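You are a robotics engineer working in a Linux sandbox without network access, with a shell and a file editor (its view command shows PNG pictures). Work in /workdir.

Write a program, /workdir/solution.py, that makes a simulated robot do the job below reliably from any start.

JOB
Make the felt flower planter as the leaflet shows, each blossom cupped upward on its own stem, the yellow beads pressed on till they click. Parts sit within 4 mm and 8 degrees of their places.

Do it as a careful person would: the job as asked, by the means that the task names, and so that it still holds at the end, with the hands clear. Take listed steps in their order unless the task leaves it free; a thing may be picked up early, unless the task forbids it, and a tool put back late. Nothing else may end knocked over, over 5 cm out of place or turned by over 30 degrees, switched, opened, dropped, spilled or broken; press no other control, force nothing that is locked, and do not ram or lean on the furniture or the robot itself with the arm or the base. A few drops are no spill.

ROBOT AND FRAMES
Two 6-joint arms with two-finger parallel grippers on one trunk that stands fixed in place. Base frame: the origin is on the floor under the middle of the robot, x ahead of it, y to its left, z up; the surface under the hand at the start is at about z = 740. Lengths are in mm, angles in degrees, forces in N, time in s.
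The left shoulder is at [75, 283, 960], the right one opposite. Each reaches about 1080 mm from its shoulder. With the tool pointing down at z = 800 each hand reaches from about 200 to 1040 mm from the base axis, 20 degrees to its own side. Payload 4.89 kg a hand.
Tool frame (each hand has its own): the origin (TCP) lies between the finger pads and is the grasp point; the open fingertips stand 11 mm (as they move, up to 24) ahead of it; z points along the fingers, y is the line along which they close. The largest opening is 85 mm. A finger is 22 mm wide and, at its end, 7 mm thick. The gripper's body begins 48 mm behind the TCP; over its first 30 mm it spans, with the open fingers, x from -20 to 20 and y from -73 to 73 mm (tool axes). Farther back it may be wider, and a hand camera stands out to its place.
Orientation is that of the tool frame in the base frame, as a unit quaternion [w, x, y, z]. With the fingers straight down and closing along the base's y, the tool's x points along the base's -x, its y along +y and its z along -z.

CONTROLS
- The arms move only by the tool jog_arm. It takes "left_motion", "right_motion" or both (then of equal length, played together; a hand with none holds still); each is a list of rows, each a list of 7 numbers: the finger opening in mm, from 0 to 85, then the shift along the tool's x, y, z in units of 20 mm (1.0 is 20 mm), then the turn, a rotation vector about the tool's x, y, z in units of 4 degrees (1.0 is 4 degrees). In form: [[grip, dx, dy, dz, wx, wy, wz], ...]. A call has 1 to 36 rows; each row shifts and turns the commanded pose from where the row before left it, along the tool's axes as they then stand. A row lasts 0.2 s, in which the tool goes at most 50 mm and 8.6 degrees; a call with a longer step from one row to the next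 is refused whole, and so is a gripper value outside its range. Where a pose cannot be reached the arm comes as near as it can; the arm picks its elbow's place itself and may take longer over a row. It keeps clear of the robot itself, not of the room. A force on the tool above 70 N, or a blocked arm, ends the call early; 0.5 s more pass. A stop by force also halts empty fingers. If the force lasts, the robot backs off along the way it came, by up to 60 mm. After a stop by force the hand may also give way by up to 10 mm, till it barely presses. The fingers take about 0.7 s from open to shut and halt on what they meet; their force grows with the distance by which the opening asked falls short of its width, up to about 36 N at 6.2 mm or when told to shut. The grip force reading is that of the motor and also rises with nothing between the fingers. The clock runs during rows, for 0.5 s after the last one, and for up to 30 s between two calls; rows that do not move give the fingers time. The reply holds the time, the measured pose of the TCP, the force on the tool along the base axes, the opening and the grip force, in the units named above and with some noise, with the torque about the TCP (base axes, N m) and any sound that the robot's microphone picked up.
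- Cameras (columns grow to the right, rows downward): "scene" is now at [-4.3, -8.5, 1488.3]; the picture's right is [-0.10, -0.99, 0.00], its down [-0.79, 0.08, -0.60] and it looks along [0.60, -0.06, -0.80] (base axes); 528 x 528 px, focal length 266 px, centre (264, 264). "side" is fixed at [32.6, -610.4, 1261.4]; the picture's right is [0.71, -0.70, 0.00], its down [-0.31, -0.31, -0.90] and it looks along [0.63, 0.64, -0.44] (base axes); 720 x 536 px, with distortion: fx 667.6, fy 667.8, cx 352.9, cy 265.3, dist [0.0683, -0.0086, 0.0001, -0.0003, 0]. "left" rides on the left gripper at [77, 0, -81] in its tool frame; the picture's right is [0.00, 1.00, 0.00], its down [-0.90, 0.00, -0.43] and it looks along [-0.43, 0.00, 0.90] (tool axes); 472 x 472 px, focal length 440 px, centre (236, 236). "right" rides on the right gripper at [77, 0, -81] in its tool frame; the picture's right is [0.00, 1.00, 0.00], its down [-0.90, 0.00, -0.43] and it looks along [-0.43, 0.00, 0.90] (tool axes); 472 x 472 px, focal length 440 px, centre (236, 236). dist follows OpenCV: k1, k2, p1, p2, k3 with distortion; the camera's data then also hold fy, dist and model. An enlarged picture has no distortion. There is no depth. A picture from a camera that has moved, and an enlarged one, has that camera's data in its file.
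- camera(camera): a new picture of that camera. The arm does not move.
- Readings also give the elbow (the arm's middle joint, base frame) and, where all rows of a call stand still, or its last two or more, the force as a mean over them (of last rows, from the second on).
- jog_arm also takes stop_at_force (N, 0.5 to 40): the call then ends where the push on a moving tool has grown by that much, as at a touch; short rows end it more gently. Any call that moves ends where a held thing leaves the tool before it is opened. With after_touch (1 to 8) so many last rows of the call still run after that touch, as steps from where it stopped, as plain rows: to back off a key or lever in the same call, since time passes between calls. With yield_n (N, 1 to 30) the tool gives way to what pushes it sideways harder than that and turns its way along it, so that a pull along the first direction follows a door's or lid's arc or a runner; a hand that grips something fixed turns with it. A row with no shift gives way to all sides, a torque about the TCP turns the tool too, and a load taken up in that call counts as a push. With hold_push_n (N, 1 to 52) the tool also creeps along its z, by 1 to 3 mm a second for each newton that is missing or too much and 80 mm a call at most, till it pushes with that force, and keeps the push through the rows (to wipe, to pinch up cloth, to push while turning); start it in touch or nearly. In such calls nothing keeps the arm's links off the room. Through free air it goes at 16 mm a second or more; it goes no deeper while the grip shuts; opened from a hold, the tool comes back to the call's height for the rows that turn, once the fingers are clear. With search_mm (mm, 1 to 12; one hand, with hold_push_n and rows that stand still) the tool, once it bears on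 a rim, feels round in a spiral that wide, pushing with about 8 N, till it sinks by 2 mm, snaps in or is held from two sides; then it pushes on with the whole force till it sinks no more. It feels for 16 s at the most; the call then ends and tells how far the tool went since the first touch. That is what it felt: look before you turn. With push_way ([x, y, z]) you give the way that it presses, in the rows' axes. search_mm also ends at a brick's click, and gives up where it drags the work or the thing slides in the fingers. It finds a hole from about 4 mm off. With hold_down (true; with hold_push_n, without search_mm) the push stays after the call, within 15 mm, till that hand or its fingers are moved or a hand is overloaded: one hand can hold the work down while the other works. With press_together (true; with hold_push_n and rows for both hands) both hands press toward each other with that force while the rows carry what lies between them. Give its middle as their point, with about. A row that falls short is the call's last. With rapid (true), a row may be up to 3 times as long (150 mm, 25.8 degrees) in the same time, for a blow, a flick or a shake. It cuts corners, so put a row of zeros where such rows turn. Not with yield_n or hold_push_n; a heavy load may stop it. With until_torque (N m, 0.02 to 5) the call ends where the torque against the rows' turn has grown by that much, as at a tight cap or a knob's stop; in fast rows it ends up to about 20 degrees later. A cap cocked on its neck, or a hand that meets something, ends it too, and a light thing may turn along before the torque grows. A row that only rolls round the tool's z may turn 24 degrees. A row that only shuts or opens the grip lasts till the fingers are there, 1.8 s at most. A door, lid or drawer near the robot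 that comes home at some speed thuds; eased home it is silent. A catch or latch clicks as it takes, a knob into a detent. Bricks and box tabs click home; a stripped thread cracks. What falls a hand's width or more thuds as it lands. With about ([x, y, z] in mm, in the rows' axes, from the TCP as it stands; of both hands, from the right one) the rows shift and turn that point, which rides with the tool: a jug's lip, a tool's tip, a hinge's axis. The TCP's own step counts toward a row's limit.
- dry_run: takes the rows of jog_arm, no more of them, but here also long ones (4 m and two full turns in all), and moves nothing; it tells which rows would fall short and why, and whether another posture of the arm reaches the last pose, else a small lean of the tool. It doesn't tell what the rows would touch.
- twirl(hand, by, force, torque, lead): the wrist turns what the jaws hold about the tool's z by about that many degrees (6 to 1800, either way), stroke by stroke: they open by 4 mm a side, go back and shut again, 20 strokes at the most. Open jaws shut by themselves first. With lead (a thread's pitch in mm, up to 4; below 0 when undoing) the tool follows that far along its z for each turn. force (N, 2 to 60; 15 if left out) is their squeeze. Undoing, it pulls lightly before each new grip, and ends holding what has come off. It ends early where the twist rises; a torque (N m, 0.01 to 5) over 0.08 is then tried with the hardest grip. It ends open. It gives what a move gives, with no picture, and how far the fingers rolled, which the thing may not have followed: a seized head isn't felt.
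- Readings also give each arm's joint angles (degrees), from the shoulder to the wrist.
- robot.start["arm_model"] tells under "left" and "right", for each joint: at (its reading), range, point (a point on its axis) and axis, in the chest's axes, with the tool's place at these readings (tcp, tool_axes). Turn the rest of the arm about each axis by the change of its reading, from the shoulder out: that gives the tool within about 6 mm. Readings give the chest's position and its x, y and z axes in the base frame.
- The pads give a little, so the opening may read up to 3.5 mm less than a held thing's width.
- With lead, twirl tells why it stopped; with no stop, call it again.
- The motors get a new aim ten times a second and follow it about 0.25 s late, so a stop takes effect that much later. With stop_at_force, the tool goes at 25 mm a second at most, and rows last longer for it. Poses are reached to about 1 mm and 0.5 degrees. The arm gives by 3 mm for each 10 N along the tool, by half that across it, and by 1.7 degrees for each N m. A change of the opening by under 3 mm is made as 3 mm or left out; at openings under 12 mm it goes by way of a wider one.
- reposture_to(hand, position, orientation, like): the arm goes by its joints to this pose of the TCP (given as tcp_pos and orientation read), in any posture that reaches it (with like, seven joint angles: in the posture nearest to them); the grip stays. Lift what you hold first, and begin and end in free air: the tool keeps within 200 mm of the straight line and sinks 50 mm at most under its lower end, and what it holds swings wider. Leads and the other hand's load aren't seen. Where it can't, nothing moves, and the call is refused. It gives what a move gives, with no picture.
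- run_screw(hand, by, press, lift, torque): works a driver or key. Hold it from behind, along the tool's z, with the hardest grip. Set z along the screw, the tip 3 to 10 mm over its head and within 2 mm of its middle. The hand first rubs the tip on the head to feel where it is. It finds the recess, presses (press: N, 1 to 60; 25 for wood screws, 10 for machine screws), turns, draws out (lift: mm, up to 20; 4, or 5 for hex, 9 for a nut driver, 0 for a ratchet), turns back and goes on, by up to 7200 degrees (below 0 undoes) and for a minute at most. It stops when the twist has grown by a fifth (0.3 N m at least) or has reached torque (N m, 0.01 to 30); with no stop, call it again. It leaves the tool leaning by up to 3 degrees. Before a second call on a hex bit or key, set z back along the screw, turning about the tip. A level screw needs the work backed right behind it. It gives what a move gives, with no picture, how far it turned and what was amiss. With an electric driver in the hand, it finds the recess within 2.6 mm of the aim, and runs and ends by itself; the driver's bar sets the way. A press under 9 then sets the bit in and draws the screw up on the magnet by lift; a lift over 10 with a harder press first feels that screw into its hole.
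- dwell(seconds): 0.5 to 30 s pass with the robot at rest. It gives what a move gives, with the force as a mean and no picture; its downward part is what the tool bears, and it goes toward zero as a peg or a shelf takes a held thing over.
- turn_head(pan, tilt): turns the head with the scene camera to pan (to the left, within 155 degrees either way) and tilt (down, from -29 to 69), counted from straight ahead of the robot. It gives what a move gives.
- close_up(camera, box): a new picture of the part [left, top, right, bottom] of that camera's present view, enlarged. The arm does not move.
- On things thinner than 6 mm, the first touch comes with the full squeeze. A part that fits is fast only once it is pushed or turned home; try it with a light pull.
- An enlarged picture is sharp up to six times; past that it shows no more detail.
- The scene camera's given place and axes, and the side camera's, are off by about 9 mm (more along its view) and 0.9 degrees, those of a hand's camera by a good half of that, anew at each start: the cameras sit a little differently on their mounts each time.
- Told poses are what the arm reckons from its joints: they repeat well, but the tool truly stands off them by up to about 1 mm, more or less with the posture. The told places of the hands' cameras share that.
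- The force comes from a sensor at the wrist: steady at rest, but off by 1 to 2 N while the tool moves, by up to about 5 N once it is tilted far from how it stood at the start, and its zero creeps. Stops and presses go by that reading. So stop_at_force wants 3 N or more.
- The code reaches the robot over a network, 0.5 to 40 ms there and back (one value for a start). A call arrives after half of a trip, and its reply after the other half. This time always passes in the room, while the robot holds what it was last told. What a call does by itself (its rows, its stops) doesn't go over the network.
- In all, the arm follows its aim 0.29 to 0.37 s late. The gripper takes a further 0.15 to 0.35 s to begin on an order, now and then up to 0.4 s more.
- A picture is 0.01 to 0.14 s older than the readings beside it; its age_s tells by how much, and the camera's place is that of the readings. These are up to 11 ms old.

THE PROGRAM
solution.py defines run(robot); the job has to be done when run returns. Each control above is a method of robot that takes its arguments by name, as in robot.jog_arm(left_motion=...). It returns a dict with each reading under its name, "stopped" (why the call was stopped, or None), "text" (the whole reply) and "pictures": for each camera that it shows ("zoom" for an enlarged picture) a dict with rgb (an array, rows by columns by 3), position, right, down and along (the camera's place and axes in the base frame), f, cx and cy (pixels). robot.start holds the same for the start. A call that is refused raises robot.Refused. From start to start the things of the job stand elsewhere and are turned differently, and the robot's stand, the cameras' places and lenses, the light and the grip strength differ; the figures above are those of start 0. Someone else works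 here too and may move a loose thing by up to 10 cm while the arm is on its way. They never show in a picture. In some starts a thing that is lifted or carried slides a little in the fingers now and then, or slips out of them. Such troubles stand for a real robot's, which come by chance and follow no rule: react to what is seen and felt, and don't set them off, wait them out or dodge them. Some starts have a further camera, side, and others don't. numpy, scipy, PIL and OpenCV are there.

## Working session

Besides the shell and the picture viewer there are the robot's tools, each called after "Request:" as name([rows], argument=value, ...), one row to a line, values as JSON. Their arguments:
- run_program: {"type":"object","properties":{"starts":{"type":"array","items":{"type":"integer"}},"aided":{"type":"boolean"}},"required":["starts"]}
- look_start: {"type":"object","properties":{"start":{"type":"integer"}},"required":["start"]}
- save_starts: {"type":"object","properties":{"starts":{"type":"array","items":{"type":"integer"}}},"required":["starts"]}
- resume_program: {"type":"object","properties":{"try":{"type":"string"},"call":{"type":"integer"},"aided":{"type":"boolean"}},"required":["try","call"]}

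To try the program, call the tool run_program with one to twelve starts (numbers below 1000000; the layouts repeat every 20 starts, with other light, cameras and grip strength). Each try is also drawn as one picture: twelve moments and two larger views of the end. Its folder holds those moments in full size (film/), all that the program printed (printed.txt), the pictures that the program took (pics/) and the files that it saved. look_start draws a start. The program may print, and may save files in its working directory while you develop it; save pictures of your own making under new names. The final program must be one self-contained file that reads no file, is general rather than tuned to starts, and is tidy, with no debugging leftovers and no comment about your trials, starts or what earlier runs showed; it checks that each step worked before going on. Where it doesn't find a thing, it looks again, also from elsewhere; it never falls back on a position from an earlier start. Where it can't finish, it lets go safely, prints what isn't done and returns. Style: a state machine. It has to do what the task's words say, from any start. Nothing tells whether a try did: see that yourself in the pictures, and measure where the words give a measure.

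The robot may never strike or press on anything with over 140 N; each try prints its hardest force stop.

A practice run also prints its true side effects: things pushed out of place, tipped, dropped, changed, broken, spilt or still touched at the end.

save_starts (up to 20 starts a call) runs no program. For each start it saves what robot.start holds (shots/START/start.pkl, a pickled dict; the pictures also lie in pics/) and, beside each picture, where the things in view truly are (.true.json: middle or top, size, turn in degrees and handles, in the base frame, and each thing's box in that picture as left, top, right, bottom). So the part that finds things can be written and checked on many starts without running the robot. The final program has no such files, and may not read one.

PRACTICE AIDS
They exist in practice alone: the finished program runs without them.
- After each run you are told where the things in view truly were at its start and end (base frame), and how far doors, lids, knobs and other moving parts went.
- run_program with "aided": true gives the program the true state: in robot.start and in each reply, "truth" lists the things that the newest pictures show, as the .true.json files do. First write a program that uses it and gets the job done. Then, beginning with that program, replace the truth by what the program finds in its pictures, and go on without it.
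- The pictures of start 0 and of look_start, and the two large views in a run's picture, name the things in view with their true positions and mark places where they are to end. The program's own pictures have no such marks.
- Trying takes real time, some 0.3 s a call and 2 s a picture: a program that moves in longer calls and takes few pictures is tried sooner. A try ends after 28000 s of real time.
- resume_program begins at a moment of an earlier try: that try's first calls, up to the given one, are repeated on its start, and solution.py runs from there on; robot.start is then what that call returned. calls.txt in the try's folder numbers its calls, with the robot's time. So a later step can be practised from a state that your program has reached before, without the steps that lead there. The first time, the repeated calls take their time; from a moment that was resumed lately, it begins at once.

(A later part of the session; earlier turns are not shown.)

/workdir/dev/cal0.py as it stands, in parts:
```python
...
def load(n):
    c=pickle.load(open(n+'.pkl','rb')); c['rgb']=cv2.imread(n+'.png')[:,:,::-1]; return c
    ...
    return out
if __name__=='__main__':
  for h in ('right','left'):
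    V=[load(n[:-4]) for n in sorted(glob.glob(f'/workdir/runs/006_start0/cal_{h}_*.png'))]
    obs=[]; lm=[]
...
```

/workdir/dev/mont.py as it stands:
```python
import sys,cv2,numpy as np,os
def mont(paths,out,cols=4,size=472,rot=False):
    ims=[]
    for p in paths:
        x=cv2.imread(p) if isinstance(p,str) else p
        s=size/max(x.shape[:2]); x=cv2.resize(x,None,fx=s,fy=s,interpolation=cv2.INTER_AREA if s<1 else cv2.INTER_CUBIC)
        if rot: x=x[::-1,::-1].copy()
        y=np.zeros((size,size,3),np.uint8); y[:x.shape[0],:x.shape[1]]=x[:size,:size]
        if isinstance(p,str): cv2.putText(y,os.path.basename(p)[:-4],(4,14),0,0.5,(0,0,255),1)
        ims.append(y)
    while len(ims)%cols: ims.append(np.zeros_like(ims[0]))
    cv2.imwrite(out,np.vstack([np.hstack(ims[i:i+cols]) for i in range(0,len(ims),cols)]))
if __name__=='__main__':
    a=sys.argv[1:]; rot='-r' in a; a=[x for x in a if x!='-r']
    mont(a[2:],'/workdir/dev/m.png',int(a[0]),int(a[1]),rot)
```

```bash
cd /workdir; python3 - <<'E'
import sys,glob; sys.path.insert(0,'dev')
from cal0 import *
for h in('right','left'):
    D=[]
    for n in sorted(glob.glob(f'runs/006_start0/cal_{h}_*.png')):
        c=load(n[:-4]); p,R=c['pose']; C=np.c_[c['right'],c['down'],c['along']]
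        a=np.radians(25.5); M=np.array([[0,1,0],[-np.cos(a),0,-np.sin(a)],[-np.sin(a),0,np.cos(a)]]).T
        Rc=C@M.T
        D.append(np.r_[R.T@(c['position']-p),Rot.from_matrix(R.T@Rc).as_rotvec(degrees=True),Rc.T@(c['position']-p)])
    print(np.round(D,2))
E
cat runs/008_start0/pics/*_zoom.json | head -c 600; echo; cat runs/006_start0/pics/020*.json
```

```text
[[ 77.4    0.7  -81.8   -0.14  -0.07   0.08  77.31   0.8  -81.89]
 [ 76.34   0.71 -81.78   0.01  -0.12   0.04  76.16   0.64 -81.94]
 [ 76.31  -0.39 -81.92   0.03   0.     0.14  76.32  -0.6  -81.91]
 [ 77.44   0.25 -81.55  -0.06   0.07   0.12  77.55   0.18 -81.45]
 [ 76.82  -0.68 -81.62  -0.03   0.24   0.06  77.16  -0.72 -81.3 ]
 [ 77.14   0.04 -81.55  -0.13  -0.05   0.02  77.06   0.19 -81.62]
 [ 77.12   0.46 -81.8   -0.08  -0.03   0.08  77.08   0.48 -81.84]
 [ 76.94   0.33 -81.49  -0.1   -0.01   0.21  76.92   0.19 -81.5 ]
 [ 77.18   0.4  -81.81  -0.18   0.01   0.09  77.19   0.53 -81.8 ]
 [ 77.24   0.41 -81.45  -0.09  -0.08   0.08  77.12   0.43 -81.55]
 [ 76.44   0.35 -81.54   0.13  -0.09  -0.01  76.32   0.18 -81.66]
 [ 77.37  -0.41 -81.52  -0.06   0.07   0.08  77.47  -0.43 -81.43]]
[[ 77.    -0.2  -81.7   -0.1   -0.08   0.09  76.89  -0.18 -81.8 ]
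 [ 77.    -0.23 -81.6   -0.    -0.14   0.13  76.8   -0.41 -81.8 ]
 [ 76.93   0.29 -81.72   0.16  -0.12   0.09  76.76  -0.07 -81.89]
 [ 76.59  -0.38 -81.92  -0.1    0.15   0.11  76.81  -0.38 -81.73]
 [ 76.64   0.21 -81.36   0.02   0.12   0.18  76.81  -0.05 -81.2 ]
 [ 77.29  -0.08 -81.54  -0.13  -0.13   0.05  77.11   0.04 -81.72]
 [ 77.24  -0.02 -81.29  -0.08  -0.09   0.02  77.12   0.07 -81.41]
 [ 77.02  -0.15 -81.84  -0.16  -0.     0.17  77.01  -0.15 -81.84]
 [ 77.13  -0.2  -81.79  -0.16  -0.04   0.13  77.08  -0.15 -81.85]
 [ 76.71  -0.16 -81.7   -0.1   -0.01   0.1   76.7   -0.15 -81.71]
 [ 77.23  -0.01 -81.48   0.08  -0.06   0.04  77.15  -0.17 -81.56]
 [ 76.64   0.09 -81.64  -0.09   0.11   0.07  76.8    0.12 -81.49]]
{"position": [32.6, -610.4, 1261.4], "right": [0.7145, -0.6996, 0.0], "down": [-0.306, -0.3125, -0.8993], "along": [0.6291, 0.6425, -0.4374], "f": 6220.2, "cx": 275.0, "cy": 77.1, "age_s": 0.046}{"position": [32.6, -610.4, 1261.4], "right": [0.7145, -0.6996, 0.0], "down": [-0.306, -0.3125, -0.8993], "along": [0.6291, 0.6425, -0.4374], "f": 3406.3, "cx": 751.4, "cy": 88.2, "age_s": 0.052}{"position": [32.6, -610.4, 1261.4], "right": [0.7145, -0.6996, 0.0], "down": [-0.306, -0.3125, -0.8993], "along": [0.6291, 0.6425, -0.4374], "f": 5642.5, "cx": 1004.7, "cy": -81.8, "age_s": 0.023}{"position": cat: 'runs/006_start0/pics/020*.json': No such file or directory
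```

```bash
cd /workdir; sed -e 's/^        p,R=c\[.pose.\]; C=.*/        p,R=c["pose"]; a=np.radians(25.5); M=np.array([[0,1,0],[-np.cos(a),0,-np.sin(a)],[-np.sin(a),0,np.cos(a)]]).T; C=R@M; c["right"],c["down"],c["along"]=C.T; c["position"]=p+R@[77,0,-81.7]/' dev/cal0.py > dev/cal1.py; python3 dev/cal1.py | grep -E "rms|^[0-9]+ [0-9] "; ls runs/006_start0/pics | head; tail -3 runs/008_start0/calls.txt
```

```text
right [-0.504 -0.354  7.658 -0.096  0.005  0.337  0.235] rms 0.1207852095922249
0 2 [0.214 0.027] [0.075 0.015]
1 5 [0.106 0.22 ] [0.057 0.07 ]
2 4 [ 0.05 -0.09] [0.019 0.037]
3 4 [-0.057  0.007] [0.091 0.077]
4 6 [ 0.055 -0.101] [0.066 0.073]
6 3 [-0.188  0.019] [0.074 0.073]
7 2 [-0.046  0.037] [0.023 0.106]
8 1 [ 0.023 -0.061] [0. 0.]
9 3 [0.026 0.07 ] [0.036 0.032]
10 5 [-0.018 -0.099] [0.072 0.049]
11 5 [-0.151  0.053] [0.05  0.089]
left [-1.033 -3.87   1.251  0.204  0.049 -0.332  0.183] rms 0.12577820809963375
0 3 [-0.079  0.033] [0.037 0.066]
1 6 [-0.025  0.065] [0.064 0.127]
2 2 [0.038 0.03 ] [0.077 0.045]
3 3 [-0.07  -0.089] [0.103 0.062]
4 7 [-0.105 -0.002] [0.119 0.089]
6 4 [ 0.104 -0.071] [0.169 0.13 ]
7 4 [ 0.136 -0.101] [0.083 0.17 ]
8 4 [-0.022  0.018] [0.077 0.045]
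9 1 [-0.031  0.015] [0. 0.]
10 5 [-0.04  -0.088] [0.068 0.056]
11 5 [0.157 0.137] [0.055 0.047]
000_left.json
000_left.png
000_right.json
000_right.png
000_scene.json
000_scene.png
000_side.json
000_side.png
023_right.json
023_right.png
88 92.6 s jog_arm
89 92.6 s close_up
90 94.7 s jog_arm
```

```bash
mkdir -p /workdir/src; cd /workdir; cat > src/a_geometry.py <<'E'
"""Builds the felt flower planter: leaves, stems, large and small blossoms, then the beads.

Lengths are in mm and angles in degrees. A pose is a 4 x 4 matrix. Every part has its own frame,
with z along its axis and the origin at its foot.
"""
import itertools
from dataclasses import dataclass

import cv2
import numpy as np
from scipy.optimize import least_squares, linear_sum_assignment
from scipy.spatial.transform import Rotation

# ---------------------------------------------------------------------------------------------
# Poses
# ---------------------------------------------------------------------------------------------

X, Y, Z = np.eye(3)


def pose(at=(0, 0, 0), axes=np.eye(3)):
    frame = np.eye(4)
    frame[:3, :3], frame[:3, 3] = axes, at
    return frame


def shift(x=0.0, y=0.0, z=0.0):
    return pose((x, y, z))


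def turn(rotation_vector):
    return pose(axes=cv2.Rodrigues(np.radians(np.asarray(rotation_vector, float)))[0])


def rotation_vector(frame):
    return Rotation.from_matrix(frame[:3, :3]).as_rotvec(degrees=True)


def inverse(frame):
    return pose(-frame[:3, :3].T @ frame[:3, 3], frame[:3, :3].T)


def carry(frame, points):
    return np.asarray(points, float) @ frame[:3, :3].T + frame[:3, 3]


def place(frame):
    return frame[:3, 3].copy()


def length(vector):
    return float(np.linalg.norm(vector))


def unit(vector):
    return vector / max(length(vector), 1e-9)


def angle_between(a, b):
    return float(np.degrees(np.arctan2(length(np.cross(a, b)), a @ b)))


def swing(a, b):
    """The shortest turn that takes direction a to direction b."""
    axis = np.cross(a, b)
    return turn(unit(axis if length(axis) > 1e-9 else X) * angle_between(a, b))


def lean(frame):
    return angle_between(frame[:3, 2], Z)


def heading(frame):
    """The turn about z that is left once the frame is stood upright."""
    level = swing(frame[:3, 2], Z) @ frame
    return float(np.degrees(np.arctan2(level[1, 0], level[0, 0])))


def wrap(angle, period=360.0):
    return (angle + period / 2) % period - period / 2


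def nudge(frame, change, pivot=(0, 0, 0)):
    """Shifts the frame by change[:3] and turns it by change[3:] about a point of its own."""
    centre = carry(frame, pivot)
    return pose(centre + change[:3]) @ turn(change[3:]) @ pose(-centre) @ frame


def ring(radius, z=0.0, count=32):
    angles = np.linspace(0, 2 * np.pi, count, endpoint=False)
    return np.c_[radius * np.cos(angles), radius * np.sin(angles), np.full(count, float(z))]


def lathe(*profile):
    return np.vstack([ring(radius, z) for z, radius in profile])


def corners(low, high):
    return np.array(list(itertools.product(*zip(low, high))), float)


E
cat > src/c_vision.py <<'E'
# ---------------------------------------------------------------------------------------------
# Pictures
# ---------------------------------------------------------------------------------------------

# Colours as (log red/green, log blue/green) once the light's cast is taken out.
HUES = {'pink': (0.62, 0.28), 'purple': (0.72, 0.98), 'blue': (-0.68, 0.40),
        'green': (-0.75, -0.58), 'yellow': (0.22, -1.25), 'wood': (0.27, -0.36)}


def light_cast(rgb):
    """The colour of the brighter neutral surfaces in a picture."""
    pixels = rgb.reshape(-1, 3).astype(float)
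    pixels = pixels[pixels.max(1) < 250]
    bright = pixels[pixels.sum(1) >= np.percentile(pixels.sum(1), 60)]
    cast = np.median(bright / bright[:, 1:2].clip(1), axis=0)
    return cast.astype(np.float32)


def likeness(rgb, colour, cast):
    """How much each pixel looks like the colour, from 0 to 1."""
    logs = np.log(rgb / cast + 6.0)
    u, v = logs[..., 0] - logs[..., 1], logs[..., 2] - logs[..., 1]
    if colour == 'white':
        neutral = np.clip(2.0 - np.hypot(u, 1.3 * (v + 0.02)) / 0.09, 0, 1)
        return neutral * np.clip((rgb[..., 1] - 60) / 30, 0, 1)
    a, b = HUES[colour]
    along = (u * a + v * b) / (a * a + b * b)
    off = np.abs(np.degrees(np.arctan2(u * b - v * a, u * a + v * b)))
    return np.clip((along - 0.25) / 0.3, 0, 1) * np.clip((23 - off) / 8, 0, 1)


class View:
    """A picture and the pose of its camera, whose axes are right, down and along."""

    def __init__(self, picture, frame, cast):
        self.rgb = np.ascontiguousarray(picture['rgb'], np.float32)
        self.frame, self.cast = frame, cast
        self.focal = picture['f']
        self.centre = np.array([picture['cx'], picture['cy']]) - 0.5
        self.size = np.array(self.rgb.shape[1::-1])

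    def depth(self, points):
        return (np.asarray(points) - self.frame[:3, 3]) @ self.frame[:3, 2]

    def project(self, points):
        local = (np.asarray(points) - self.frame[:3, 3]) @ self.frame[:3, :3]
        return self.centre + self.focal * local[..., :2] / np.maximum(local[..., 2:], 5.0)

    def on_level(self, pixels, z):
        slopes = (np.asarray(pixels, float) - self.centre) / self.focal
        rays = slopes @ self.frame[:3, :2].T + self.frame[:3, 2]
        return self.frame[:3, 3] + rays * (z - self.frame[2, 3]) / np.minimum(rays[..., 2:], -1e-3)

    def shows(self, pixels, margin=0):
        return np.all((pixels >= margin) & (pixels <= self.size - 1 - margin), axis=-1)

    def sample(self, pixels, picture=None):
        picture = self.rgb if picture is None else picture
        return cv2.remap(picture, pixels.astype(np.float32), None, cv2.INTER_LINEAR,
                         borderMode=cv2.BORDER_REPLICATE)

    def mask(self, colour):
        return likeness(cv2.GaussianBlur(self.rgb, (0, 0), 0.7), colour, self.cast).astype(np.float32)

    def cover(self, pieces):
        """Marks the pixels that these convex pieces cover."""
        covered = np.zeros(self.rgb.shape[:2], np.uint8)
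        for piece in pieces:
            hull = cv2.convexHull(self.project(piece).clip(-3e4, 3e4).astype(np.float32))
            cv2.fillConvexPoly(covered, np.round(hull * 16).astype(np.int32), 1, shift=4)
        return covered

    def lookup(self, picture, pixels):
        column, row = np.moveaxis(np.clip(np.round(pixels).astype(int), 0, self.size - 1), -1, 0)
        return picture[row, column]


# ---------------------------------------------------------------------------------------------
# Fitting a shape's outline to a picture
# ---------------------------------------------------------------------------------------------

def outline(view, pieces, frame, spacing):
    """Points on the silhouette of convex pieces, their outward normals and their pieces' numbers."""
    points, normals, owners = [], [], []
    for number, piece in enumerate(pieces):
        pixels = view.project(carry(frame, piece))
        hull = cv2.convexHull(pixels.astype(np.float32), returnPoints=False)[:, 0]
        ends = np.roll(hull, -1)
        edges = pixels[ends] - pixels[hull]
        lengths = np.linalg.norm(edges, axis=1) + 1e-9
        travelled = np.r_[0, np.cumsum(lengths)]
        stops = np.linspace(0, travelled[-1], int(np.clip(travelled[-1] / spacing, 8, 300)), endpoint=False)
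        edge = np.searchsorted(travelled, stops, side='right') - 1
        share = ((stops - travelled[edge]) / lengths[edge])[:, None]
        points.append(piece[hull[edge]] * (1 - share) + piece[ends[edge]] * share)
        normals.append(edges[edge, ::-1] * (1, -1) / lengths[edge, None])
        owners.append(np.full(len(edge), number))
    points, normals, owners = np.vstack(points), np.vstack(normals), np.concatenate(owners)
    covered = view.cover([carry(frame, piece) for piece in pieces])
    pixels = view.project(carry(frame, points))
    free = (view.lookup(covered, pixels + 2.0 * normals) == 0) & view.shows(pixels, 3)
    return points[free], normals[free], owners[free]


class EdgeLines:
    """Short lines across a shape's outline in one view, scored for where its edge may lie."""

    STEP = 0.5

    def __init__(self, view, shape, frame, reach, hiders):
        self.view = view
        self.scale = view.focal / view.depth(carry(frame, shape.middle))
        points, normals, owners = outline(view, shape.pieces, frame, max(2.5, 0.5 * self.scale))
        pixels = view.project(carry(frame, points))
        hidden = cv2.dilate(view.cover(hiders), np.ones((5, 5), np.uint8))
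        free = view.lookup(hidden, pixels) == 0
        self.points, self.normals, self.pixels = points[free], normals[free], pixels[free]
        count = int(np.ceil((reach * self.scale + 4) / self.STEP))
        self.offsets = np.arange(-count, count + 1) * self.STEP
        self.scores = np.zeros((len(self.points), len(self.offsets)), np.float32)
        if len(self.points):
            self.score(np.array(shape.colours)[owners[free]], hidden)

    def score(self, colours, hidden):
        pixels = self.pixels[:, None] + self.normals[:, None] * self.offsets[None, :, None]
        profile = self.view.sample(pixels, cv2.GaussianBlur(self.view.rgb, (0, 0), 0.8))
        inside = np.zeros(profile.shape[:2])
        for colour in set(colours):
            lines = profile[colours == colour]
            if colour == 'brass':
                blue = lines[..., 2]
                inside[colours == colour] = np.clip((0.9 - blue / blue.max(1, keepdims=True).clip(1)) / 0.25, 0, 1)
            else:
                inside[colours == colour] = likeness(lines, colour, self.view.cast)
        near = sum(np.roll(inside, k, 1) - np.roll(inside, -k, 1) for k in (3, 5, 7)) / 3
        floor = np.where(colours == 'white', 0.4, 0.08)[:, None]
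        slope = np.linalg.norm(np.gradient(np.sqrt(profile + 10), axis=1), axis=2) / self.STEP
        self.scores = np.tanh(slope / 1.2) * np.maximum(near, floor) * (slope > 0.12)
        self.scores *= (self.view.lookup(hidden, pixels) == 0) & self.view.shows(pixels, 1)
        self.scores[:, :7] = self.scores[:, -7:] = 0
        self.slope = slope

    def travel(self, frame):
        """How far the pose moves each line's point along its line, in pixels."""
        return ((self.view.project(carry(frame, self.points)) - self.pixels) * self.normals).sum(1)

    def support(self, frame):
        index = np.round((self.travel(frame) - self.offsets[0]) / self.STEP).astype(int)
        return self.scores[np.arange(len(index)), index.clip(0, len(self.offsets) - 1)].sum()

    def edges(self, frame, width):
        """The best edge on each line within about width (mm) of the pose, and its strength."""
        away = (self.offsets - self.travel(frame)[:, None]) / max(width * self.scale, 1.2)
        before, after = np.roll(self.slope, 1, 1), np.roll(self.slope, -1, 1)
        peaks = self.scores * ((self.slope >= before) & (self.slope > after))
        best = np.argmax(peaks * np.exp(-0.5 * away ** 2), axis=1)
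        at = np.arange(len(best)), best
        bend = np.minimum(before[at] - 2 * self.slope[at] + after[at], -1e-6)
        fine = np.clip(0.5 * (before[at] - after[at]) / bend, -0.5, 0.5)
        return self.offsets[best] + fine * self.STEP, peaks[at]


@dataclass
class Fit:
    frame: np.ndarray
    share: float
    count: int

    @property
    def good(self):
        return self.share > 0.55 and self.count >= 25


def fit_shape(sights, shape, prior, spread, pivot=None, reach=4.0, start=None):
    """Fits a pose to the shape's outline in (view, pieces that hide it) pairs.

    spread holds how far the pose may be from the prior: three shifts and three turns about pivot,
    in the prior's axes. The fit's share is the part of the outline that lies on a true edge.
    """
    pivot = shape.middle if pivot is None else pivot
    spread = np.asarray(spread, float)

    def posed(change):
        return prior @ nudge(np.eye(4), change * spread, pivot)

    change = np.zeros(6)
    if start is not None:
        offset = inverse(prior) @ start
        change = np.r_[carry(offset, pivot) - pivot, rotation_vector(offset)] / spread
    for stage, width in enumerate((reach / 2, reach / 4, 0.5, 0.25)):
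        groups = [EdgeLines(view, shape, posed(change), 2 * width + 0.5, hiders) for view, hiders in sights]
        groups = [group for group in groups if len(group.points)]
        if sum(len(group.points) for group in groups) < 12:
            return Fit(prior, 0.0, 0)
        if stage == 0:
            change = best_slide(groups, posed, change, spread, reach)
            width = min(width, 1.2)
        for narrowing in (1.0, 0.8, 0.6):
            change = refine(groups, posed, change, width * narrowing)
    hits = []
    for group in groups:
        found, strength = group.edges(posed(change), 0.3)
        miss = np.abs(found - group.travel(posed(change)))
        hits.append((miss < max(0.35 * group.scale, 0.9)) & (strength > 0.06))
    hits = np.concatenate(hits)
    return Fit(posed(change), float(hits.mean()), len(hits))


def best_slide(groups, posed, change, spread, reach):
    """Tries shifts across the first view and keeps the one that meets the most edges."""
    axes = posed(np.zeros(6))[:3, :3].T @ groups[0].view.frame[:3, :3]
    freedom = np.diag(spread[:3] ** 2) @ axes[:, :2]
    ways = freedom @ np.linalg.inv(axes[:, :2].T @ freedom)
    steps = np.linspace(-reach, reach, 21)
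    slides = [np.r_[ways @ step / spread[:3], 0, 0, 0] for step in itertools.product(steps, steps)]
    total = sum(len(group.points) for group in groups)
    return change + max(slides, key=lambda slide: sum(group.support(posed(change + slide)) for group in groups) / total
                        - 0.004 * length(change + slide) ** 2)


def refine(groups, posed, change, width):
    """One robust Gauss-Newton step toward the nearest edges."""
    frames = [posed(change)] + [posed(change + 0.01 * step) for step in np.eye(6)]
    normal, pull = np.eye(6), -change
    for group in groups:
        found, strength = group.edges(frames[0], width)
        travels = np.array([group.travel(frame) for frame in frames])
        slopes, miss = (travels[1:] - travels[0]) / 0.01, found - travels[0]
        noise = max(0.2 * group.scale, 0.6)
        weight = np.minimum(strength / 0.4, 1) / (1 + (miss / max(width * group.scale, 0.7)) ** 2) ** 2 / noise ** 2
        normal = normal + (slopes * weight) @ slopes.T
        pull = pull + (slopes * weight) @ miss
    return change + np.linalg.solve(normal, pull)


E
cat > dev/shapes0.py <<'E'
import sys,pickle,glob
exec(open('/workdir/src/a_geometry.py').read()); exec(open('/workdir/src/c_vision.py').read())
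np.set_printoptions(suppress=True,precision=2,linewidth=170)
class S:
    def __init__(s,pieces,colours): s.pieces,s.colours=pieces,colours; a=np.vstack(pieces); s.middle=np.array([0,0,(a[:,2].min()+a[:,2].max())/2])
a=np.radians(25.5); M=np.array([[0,1,0],[-np.cos(a),0,-np.sin(a)],[-np.sin(a),0,np.cos(a)]]).T
CAL={'right':[-0.504,-0.354,7.658,-0.096,0.005,0.337],'left':[-1.033,-3.87,1.251,0.204,0.049,-0.332]}
def view(n,h):
    c=pickle.load(open('/workdir/runs/'+n+'.pkl','rb')); c['rgb']=cv2.imread('/workdir/runs/'+n+'.png')[:,:,::-1]
    if h=='side': return View(c,pose(c['position'],np.c_[c['right'],c['down'],c['along']]),np.ones(3,np.float32))
    p,R=c['pose']; x=CAL[h]
    v=View(c,pose(p,R)@pose((77,0,-81.7),M)@pose(x[:3])@turn(x[3:]),np.array([1.03,1,.97],np.float32)); v.tool=pose(p,R); return v
def blossom(c,r,h,pw,t,r0):
    ps=[]
    for k in range(5):
        q=carry(turn(Z*(72*k-90)),ring(r)+[c,0,0]); rho=np.hypot(q[:,0],q[:,1])
        q[:,2]=h*(np.maximum(rho-r0,0)/(c+r-r0))**pw
        ps.append(np.vstack([q,q+[0,0,t]]))
    return ps
def draw(v,sh,F,hid=()):
    im=np.ascontiguousarray(v.rgb[:,:,::-1]).astype(np.uint8)
    p,n,o=outline(v,sh.pieces,F,5); uv=v.project(carry(F,p))
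    for q in uv: cv2.circle(im,tuple(np.round(q*16).astype(int)),14,(0,0,255) if sh.colours[0]!='pink' else (0,255,0),-1,cv2.LINE_AA,4)
    return im
def shapefit(make,x0,items,names,spread=(2,2,.01,1,1,3),lock=()):
    x=np.array(x0,float); Fs=[F for v,F,col in items]
    for it in range(6):
        tg=[]
        for i,(v,F0,col) in enumerate(items):
            ps=make(*x); sh=S(ps,col if isinstance(col,list) else [col]*len(ps))
            f=fit_shape([(v,[])],sh,F0,spread,pivot=np.zeros(3),reach=3,start=Fs[i]); Fs[i]=f.frame
            g=EdgeLines(v,sh,f.frame,1.5,[]); d,s=g.edges(f.frame,1 if it<3 else .4)
            tg.append(((g.pixels+g.normals*d[:,None])[s>.2],g.scale,f.share))
        def res(y):
            o=[(y[:len(x)]-x0)*np.array([50 if n in lock else .05 for n in names])]; ps=make(*y[:len(x)])
            for i,(v,F0,col) in enumerate(items):
                dF=y[len(x)+3*i:len(x)+3*i+3]; F=pose(dF)@Fs[i]; D=[]; o.append((place(F)-place(F0))/np.array(spread[:3]).clip(.1)*.3)
                for p in ps:
                    uv=v.project(carry(F,p)); H=uv[cv2.convexHull(uv.astype(np.float32),returnPoints=False)[:,0]]; E=np.roll(H,-1,0)-H; N=E[:,::-1]*(1,-1); N/=np.linalg.norm(N,axis=1,keepdims=True)+1e-9
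                    D.append((tg[i][0]@N.T-(H*N).sum(1)).max(1))
                o.append(np.min(D,0)/tg[i][1])
            return np.concatenate(o)
        s=least_squares(res,np.r_[x,np.zeros(3*len(items))],loss='cauchy',f_scale=.1,diff_step=None,max_nfev=15); x=s.x[:len(x)]
        Fs=[pose(s.x[len(x)+3*i:len(x)+3*i+3])@F for i,F in enumerate(Fs)]
    print(dict(zip(names,np.round(x,2).tolist())),'mad',round(np.median(np.abs(s.fun)),3),[round(t[2],2) for t in tg],[np.round(place(F)-place(it[1]),1).tolist() for F,it in zip(Fs,items)])
    ps=make(*x)
    return [draw(v,S(ps,col if isinstance(col,list) else [col]*len(ps)),F) for (v,_,col),F in zip(items,Fs)]
if __name__=='__main__':
    from mont import mont
    ims=[]; A='005_start0/'; Bq='008_start0/'; sp=(1,1,.5,.5,.5,2)
    ims+=shapefit(blossom,[18,10.5,6.5,2,3,0],[(view(A+'l_largetop','left'),shift(608,241.4,759.3),'pink'),(view(A+'l_large','left'),shift(608,241.4,759.3),'pink'),(view(A+'l_large','left'),shift(520,241,759.3),'purple')],'c r h pw t r0'.split(),sp,['t'])
    ims+=shapefit(blossom,[12.1,7.1,7,2,3,0],[(view(A+'r_smalltop','right'),shift(590,-250,759.3),'pink'),(view(A+'r_small','right'),shift(515,-250,759.3),'purple')],'c r h pw t r0'.split(),sp,['t'])
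    bead=lambda h,r0,z1,r1,rm,r2,z2:[lathe((0,r0),(z1,r1),(h/2,rm),(h-z2,r1),(h,r2))]
    e1,e2=view(Bq+'e_1','right'),view(Bq+'e_2','right'); P=e1.on_level([250,295],757); P[2]=749.3; print(P)
    ims+=shapefit(bead,[16,6.2,3,7.2,7.5,6.2,3],[(e1,pose(P),'yellow'),(e2,pose(P),'yellow')],'h r0 z1 r1 rm r2 z2'.split(),(1,1,.3,.1,.1,.1))
    stem=lambda r,z1,z2,z3,R,rp,zc,rt:[lathe((17,r),(z1,r)),lathe((z1,r),(z2,R),(z3,R)),lathe((z3,rp),(zc,rp),(105,rt))]
    ims+=shapefit(stem,[4,66,76,89,8,2.5,103.5,1.7],[(view(A+'l_stemtop','left'),shift(690,260,749.3),'green'),(view(A+'l_stem','left'),shift(690,260,749.3),'green')],'r z1 z2 z3 R rp zc rt'.split(),sp)
    zs=[26,30,35,40,45,50,55,60,65,68,71]
    def leaf(t,zc,R,*w): return [np.array([(s*t/2,q*a,z) for s in(-1,1) for q in(-1,1) for a,z in zip(w,zs)]),lathe((14,R),(zc-.8,R),(zc,R-.8))]
    ims+=shapefit(leaf,[4,26,6,4,8,11,12.4,12.3,11.3,9.6,7.2,4.3,2.4,.4],[(view(A+'r_leaf','right'),shift(690,-139.2,751.3),['green','wood']),(view(A+'r_leaftop','right'),shift(690,-139.2,751.3),['green','wood'])],'t zc R'.split()+zs,sp)
    mont(ims,'/workdir/dev/m.png',4,472,True)
E
cd dev; time python3 shapes0.py
```

```text
{'c': 18.38, 'r': 10.66, 'h': 6.8, 'pw': 0.94, 't': 3.0, 'r0': 11.93} mad 0.036 [0.71, 0.8, 0.71] [[0.2, 1.4, 0.9], [0.2, 1.0, 0.3], [0.2, 1.6, 0.0]]
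{'c': 12.22, 'r': 7.07, 'h': 11.47, 'pw': 1.42, 't': 3.0, 'r0': 0.27} mad 0.03 [0.7, 0.84] [[-0.0, 0.2, 0.0], [-3.3, 0.3, -2.7]]
[ 631.91 -203.65  749.3 ]
{'h': 13.77, 'r0': 6.2, 'z1': 3.0, 'r1': 7.43, 'rm': 7.43, 'r2': 6.08, 'z2': 4.71} mad 0.014 [0.83, 0.57] [[0.2, -0.1, 0.0], [-0.1, -0.3, -0.0]]
{'r': 3.95, 'z1': 69.67, 'z2': 77.72, 'z3': 89.75, 'R': 7.96, 'rp': 2.45, 'zc': 103.49, 'rt': 1.56} mad 0.022 [1.0, 0.98] [[-0.0, -0.9, 1.0], [3.5, -0.7, 0.0]]
{'t': 3.89, 'zc': 25.77, 'R': 5.98, 26: 3.77, 30: 7.31, 35: 10.24, 40: 11.89, 45: 12.36, 50: 11.55, 55: 9.96, 60: 7.37, 65: 4.28, 68: 2.31, 71: 0.36} mad 0.034 [0.97, 0.65] [[-0.1, -0.0, -0.2], [-0.1, -0.6, 0.0]]
real	0m19.169s
user	0m22.732s
sys	0m0.505s
```

View /workdir/dev/m.png

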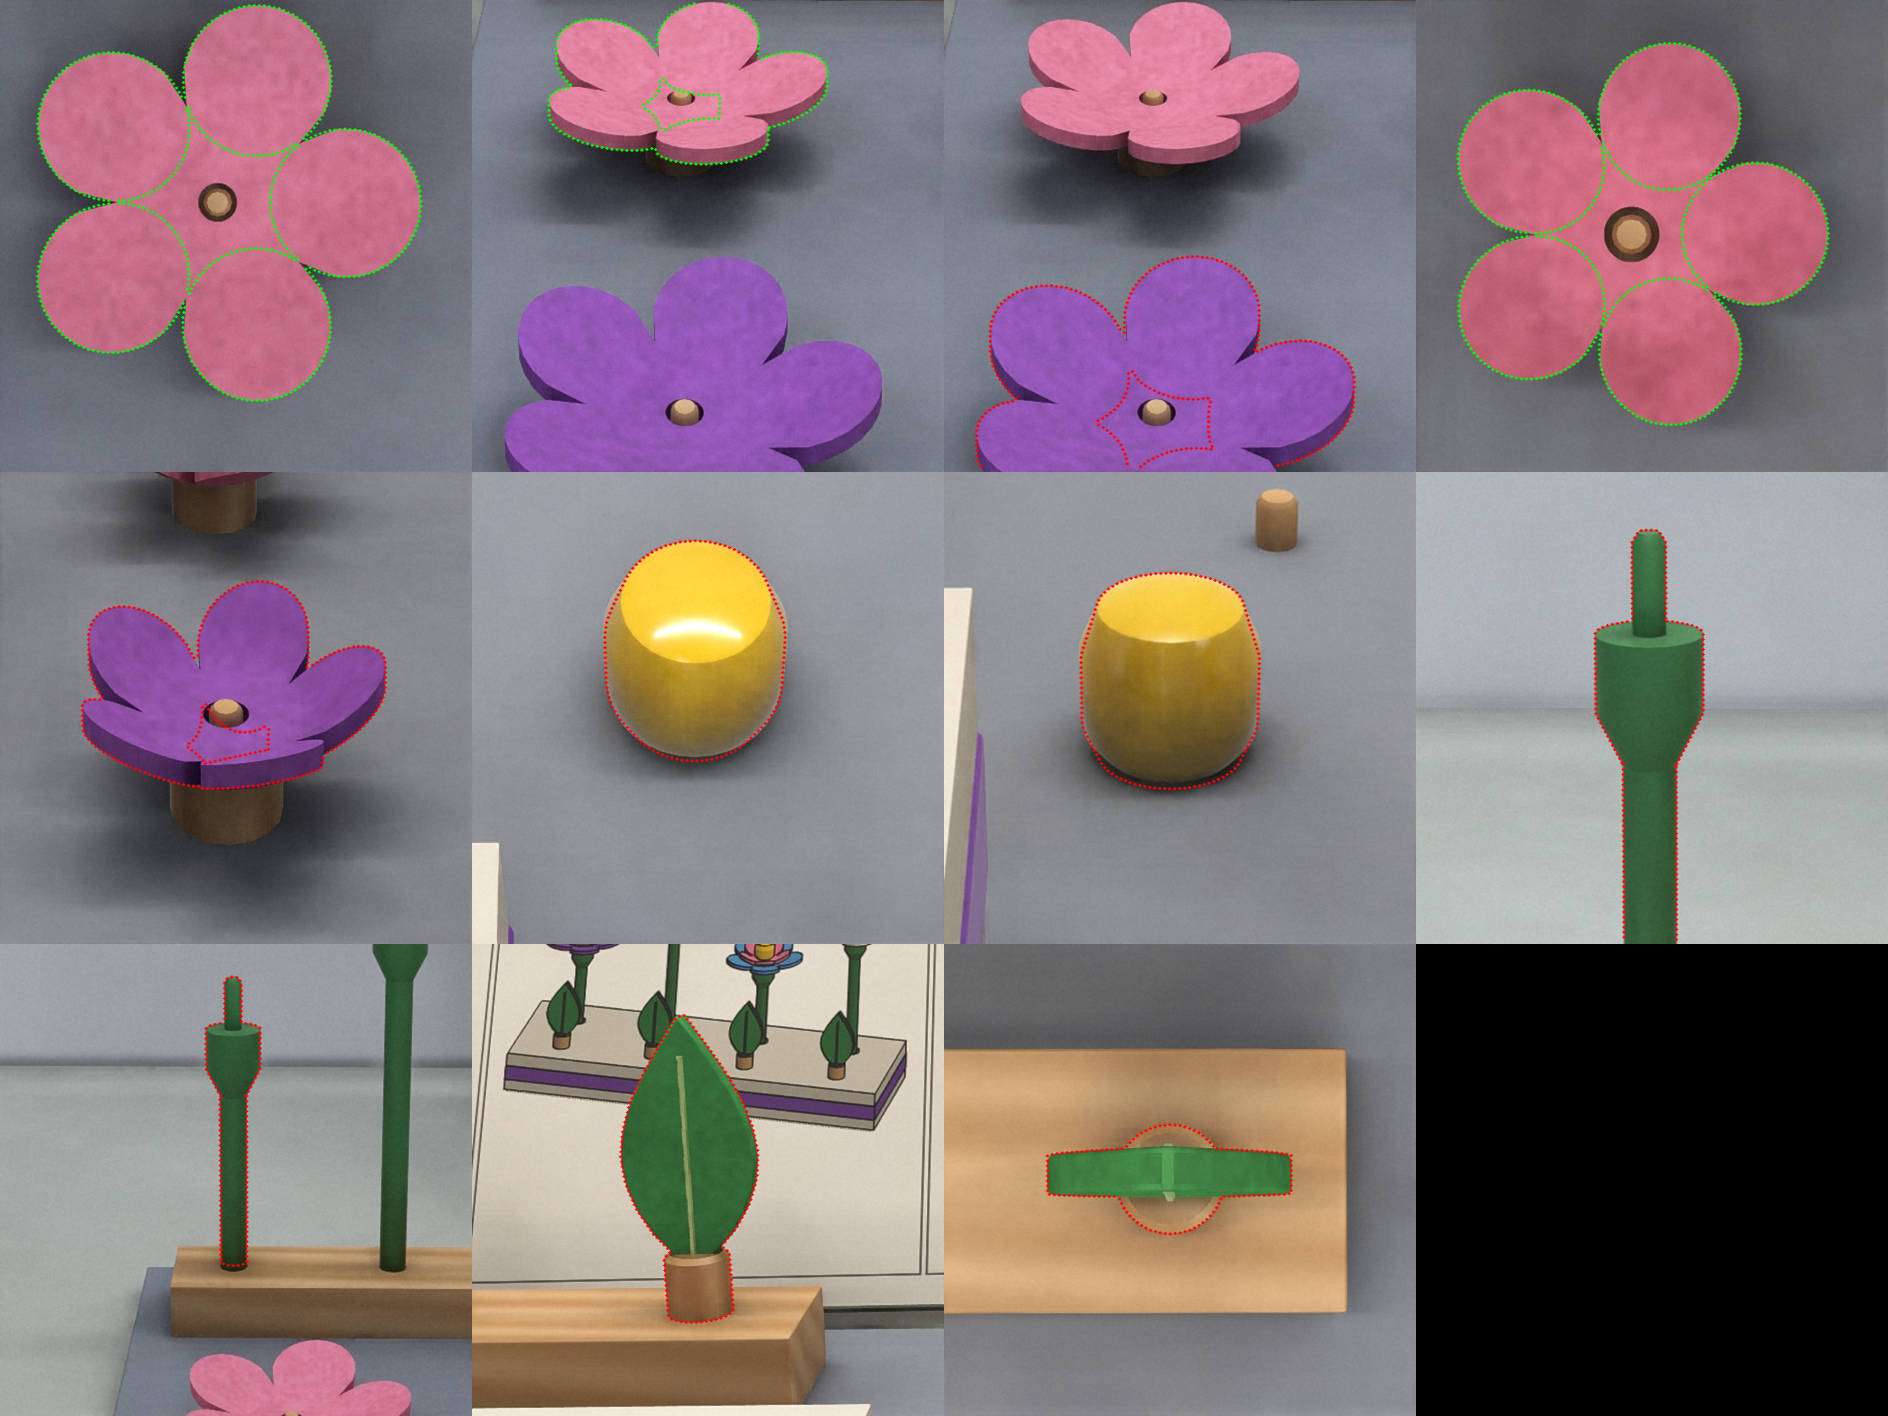

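```bash
cd /workdir/dev; cat > shapes1.py <<'E'
from shapes0 import *
from mont import mont
ims=[]; A='005_start0/'; Bq='008_start0/'; sp=(1,1,.5,.5,.5,2)
def bl(c,r,k,t):
    ps=[]
    for j in range(5):
        q=carry(turn(Z*(72*j-90)),ring(r)+[c,0,0]); q[:,2]=k/100*(q[:,0]**2+q[:,1]**2); ps.append(np.vstack([q,q+[0,0,t]]))
    return ps+[lathe((1,c*.7),(3,c*.7))]
shapefit(bl,[18.4,10.6,.8,3],[(view(A+'l_largetop','left'),shift(608,242,759.3),'pink'),(view(A+'l_large','left'),shift(608,242,759.3),'pink'),(view(A+'l_large','left'),shift(520,242,759.3),'purple')],'c r k t'.split(),sp)
shapefit(bl,[12.2,7.1,1.9,3],[(view(A+'r_smalltop','right'),shift(590,-250,759.3),'pink'),(view(A+'r_small','right'),shift(515,-250,759.3),'purple')],'c r k t'.split(),sp)
for n,h,args,col,P in [(A+'l_large','left',(18.4,10.6,.8,3),'purple',(520,242,759.3)),(A+'r_small','right',(12.2,7.1,1.9,3),'purple',(515,-250,759.3))]:
    v=view(n,h); sh=S(bl(*args),[col]*6); f=fit_shape([(v,[])],sh,shift(*P),(1,1,1,1,1,2)); print(place(f.frame),f.share)
    im=draw(v,sh,f.frame)
    for q in v.project(carry(f.frame,ring(3,3.1))): cv2.circle(im,tuple(np.round(q*16).astype(int)),8,(0,255,0),-1,cv2.LINE_AA,4)
    ims.append(im)
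mont(ims,'m.png',2,472,True)
# orthophotos
def ortho(v,z,x0=440,x1=800,y0=-420,y1=320,s=1.):
    xs,ys=np.arange(x1,x0,-s),np.arange(y1,y0,-s); P=np.stack(np.broadcast_arrays(xs[:,None],ys[None],z),-1)
    uv=v.project(P); return v.sample(uv)*v.shows(uv)[...,None]
def lv(n,h,pts,z): print(n,z,view(n,h).on_level(pts,z)[:,:2].round(1).tolist())
R=lambda x,y:(471-x,471-y)
lv(A+'r_top2','right',[R(338,172),R(340,344),R(1,174),R(1,347)],783.3)
lv(A+'r_top2','right',[R(200,414)],749.3); lv(A+'r_top2','right',[R(271,30)],765.3)
lv(A+'r_leaftop','right',[R(401,106),R(401,368)],765.3)
lv(A+'l_stem','left',[R(172,344),R(178,303)],765.3); lv(A+'l_stem','left',[R(171,392),R(148,324)],749.3)
lv(A+'r_leaflet','right',[R(336,350),R(3,358),R(450,379)],740.3);lv(A+'r_leaflet','right',[R(450,379)],749.3)
E
python3 shapes1.py; cd ..; python3 - <<'E'
import sys; sys.path.insert(0,'dev')
from shapes0 import *
import json
ims=[]
for i in range(1,13):
    c=json.load(open(f'runs/004_start{i}/pics/003_zoom.json')); c['rgb']=cv2.imread(f'runs/004_start{i}/pics/003_zoom.png')[:,:,::-1]
    v=View(c,pose(c['position'],np.c_[c['right'],c['down'],c['along']]),np.ones(3))
    t=json.load(open(f'shots/{i}/pics/000_scene.true.json')); t=[x for x in t.values() if isinstance(x,list)][0]
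    a=np.array([e for e in t if e['name']=='large pink blossom'][0]['centre'])-[608,241,764]
    xs,ys=np.arange(830,660,-1.),np.arange(220,-400,-1.); P=np.stack(np.broadcast_arrays(xs[:,None],ys[None],742.),-1)+a
    im=np.ascontiguousarray(v.sample(v.project(P))[:,:,::-1]).astype(np.uint8)
    for x in (730,750,770): cv2.line(im,(520,830-x),(619,830-x),(0,0,255),1)
    ims.append(im)
o=np.vstack([np.hstack(ims[r*3:r*3+3]) for r in range(4)]); m=cv2.imread('dev/m.png'); m=np.hstack([m,np.zeros((472,o.shape[1]-944,3),np.uint8)])
cv2.imwrite('dev/m.png',np.vstack([m,o]))
E
```

```text
{'c': 18.43, 'r': 10.67, 'k': 0.75, 't': 3.13} mad 0.042 [0.92, 0.98, 0.99] [[0.2, 0.8, 0.8], [1.0, 0.4, 0.2], [0.8, 0.6, -0.1]]
{'c': 12.35, 'r': 7.15, 'k': 2.38, 't': 3.15} mad 0.036 [0.92, 1.0] [[-0.0, 0.2, -0.0], [-1.0, 0.3, -1.8]]
[519.94 242.66 759.72] 1.0
[ 512.35 -249.72  760.39] 0.8634361233480177
005_start0/r_top2 783.3 [[597.0, -190.5], [512.6, -190.6], [597.5, -25.4], [512.8, -24.7]]
005_start0/r_top2 749.3 [[465.3, -118.9]]
005_start0/r_top2 765.3 [[675.3, -159.8]]
005_start0/r_leaftop 765.3 [[704.8, -159.8], [675.0, -159.7]]
005_start0/l_stem 765.3 [[675.9, 276.7], [705.6, 277.1]]
005_start0/l_stem 749.3 [[677.3, 277.3], [725.2, 288.6]]
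005_start0/r_leaflet 740.3 [[755.8, -283.3], [749.9, -17.9], [728.9, -365.2]]
005_start0/r_leaflet 749.3 [[723.2, -360.2]]
```

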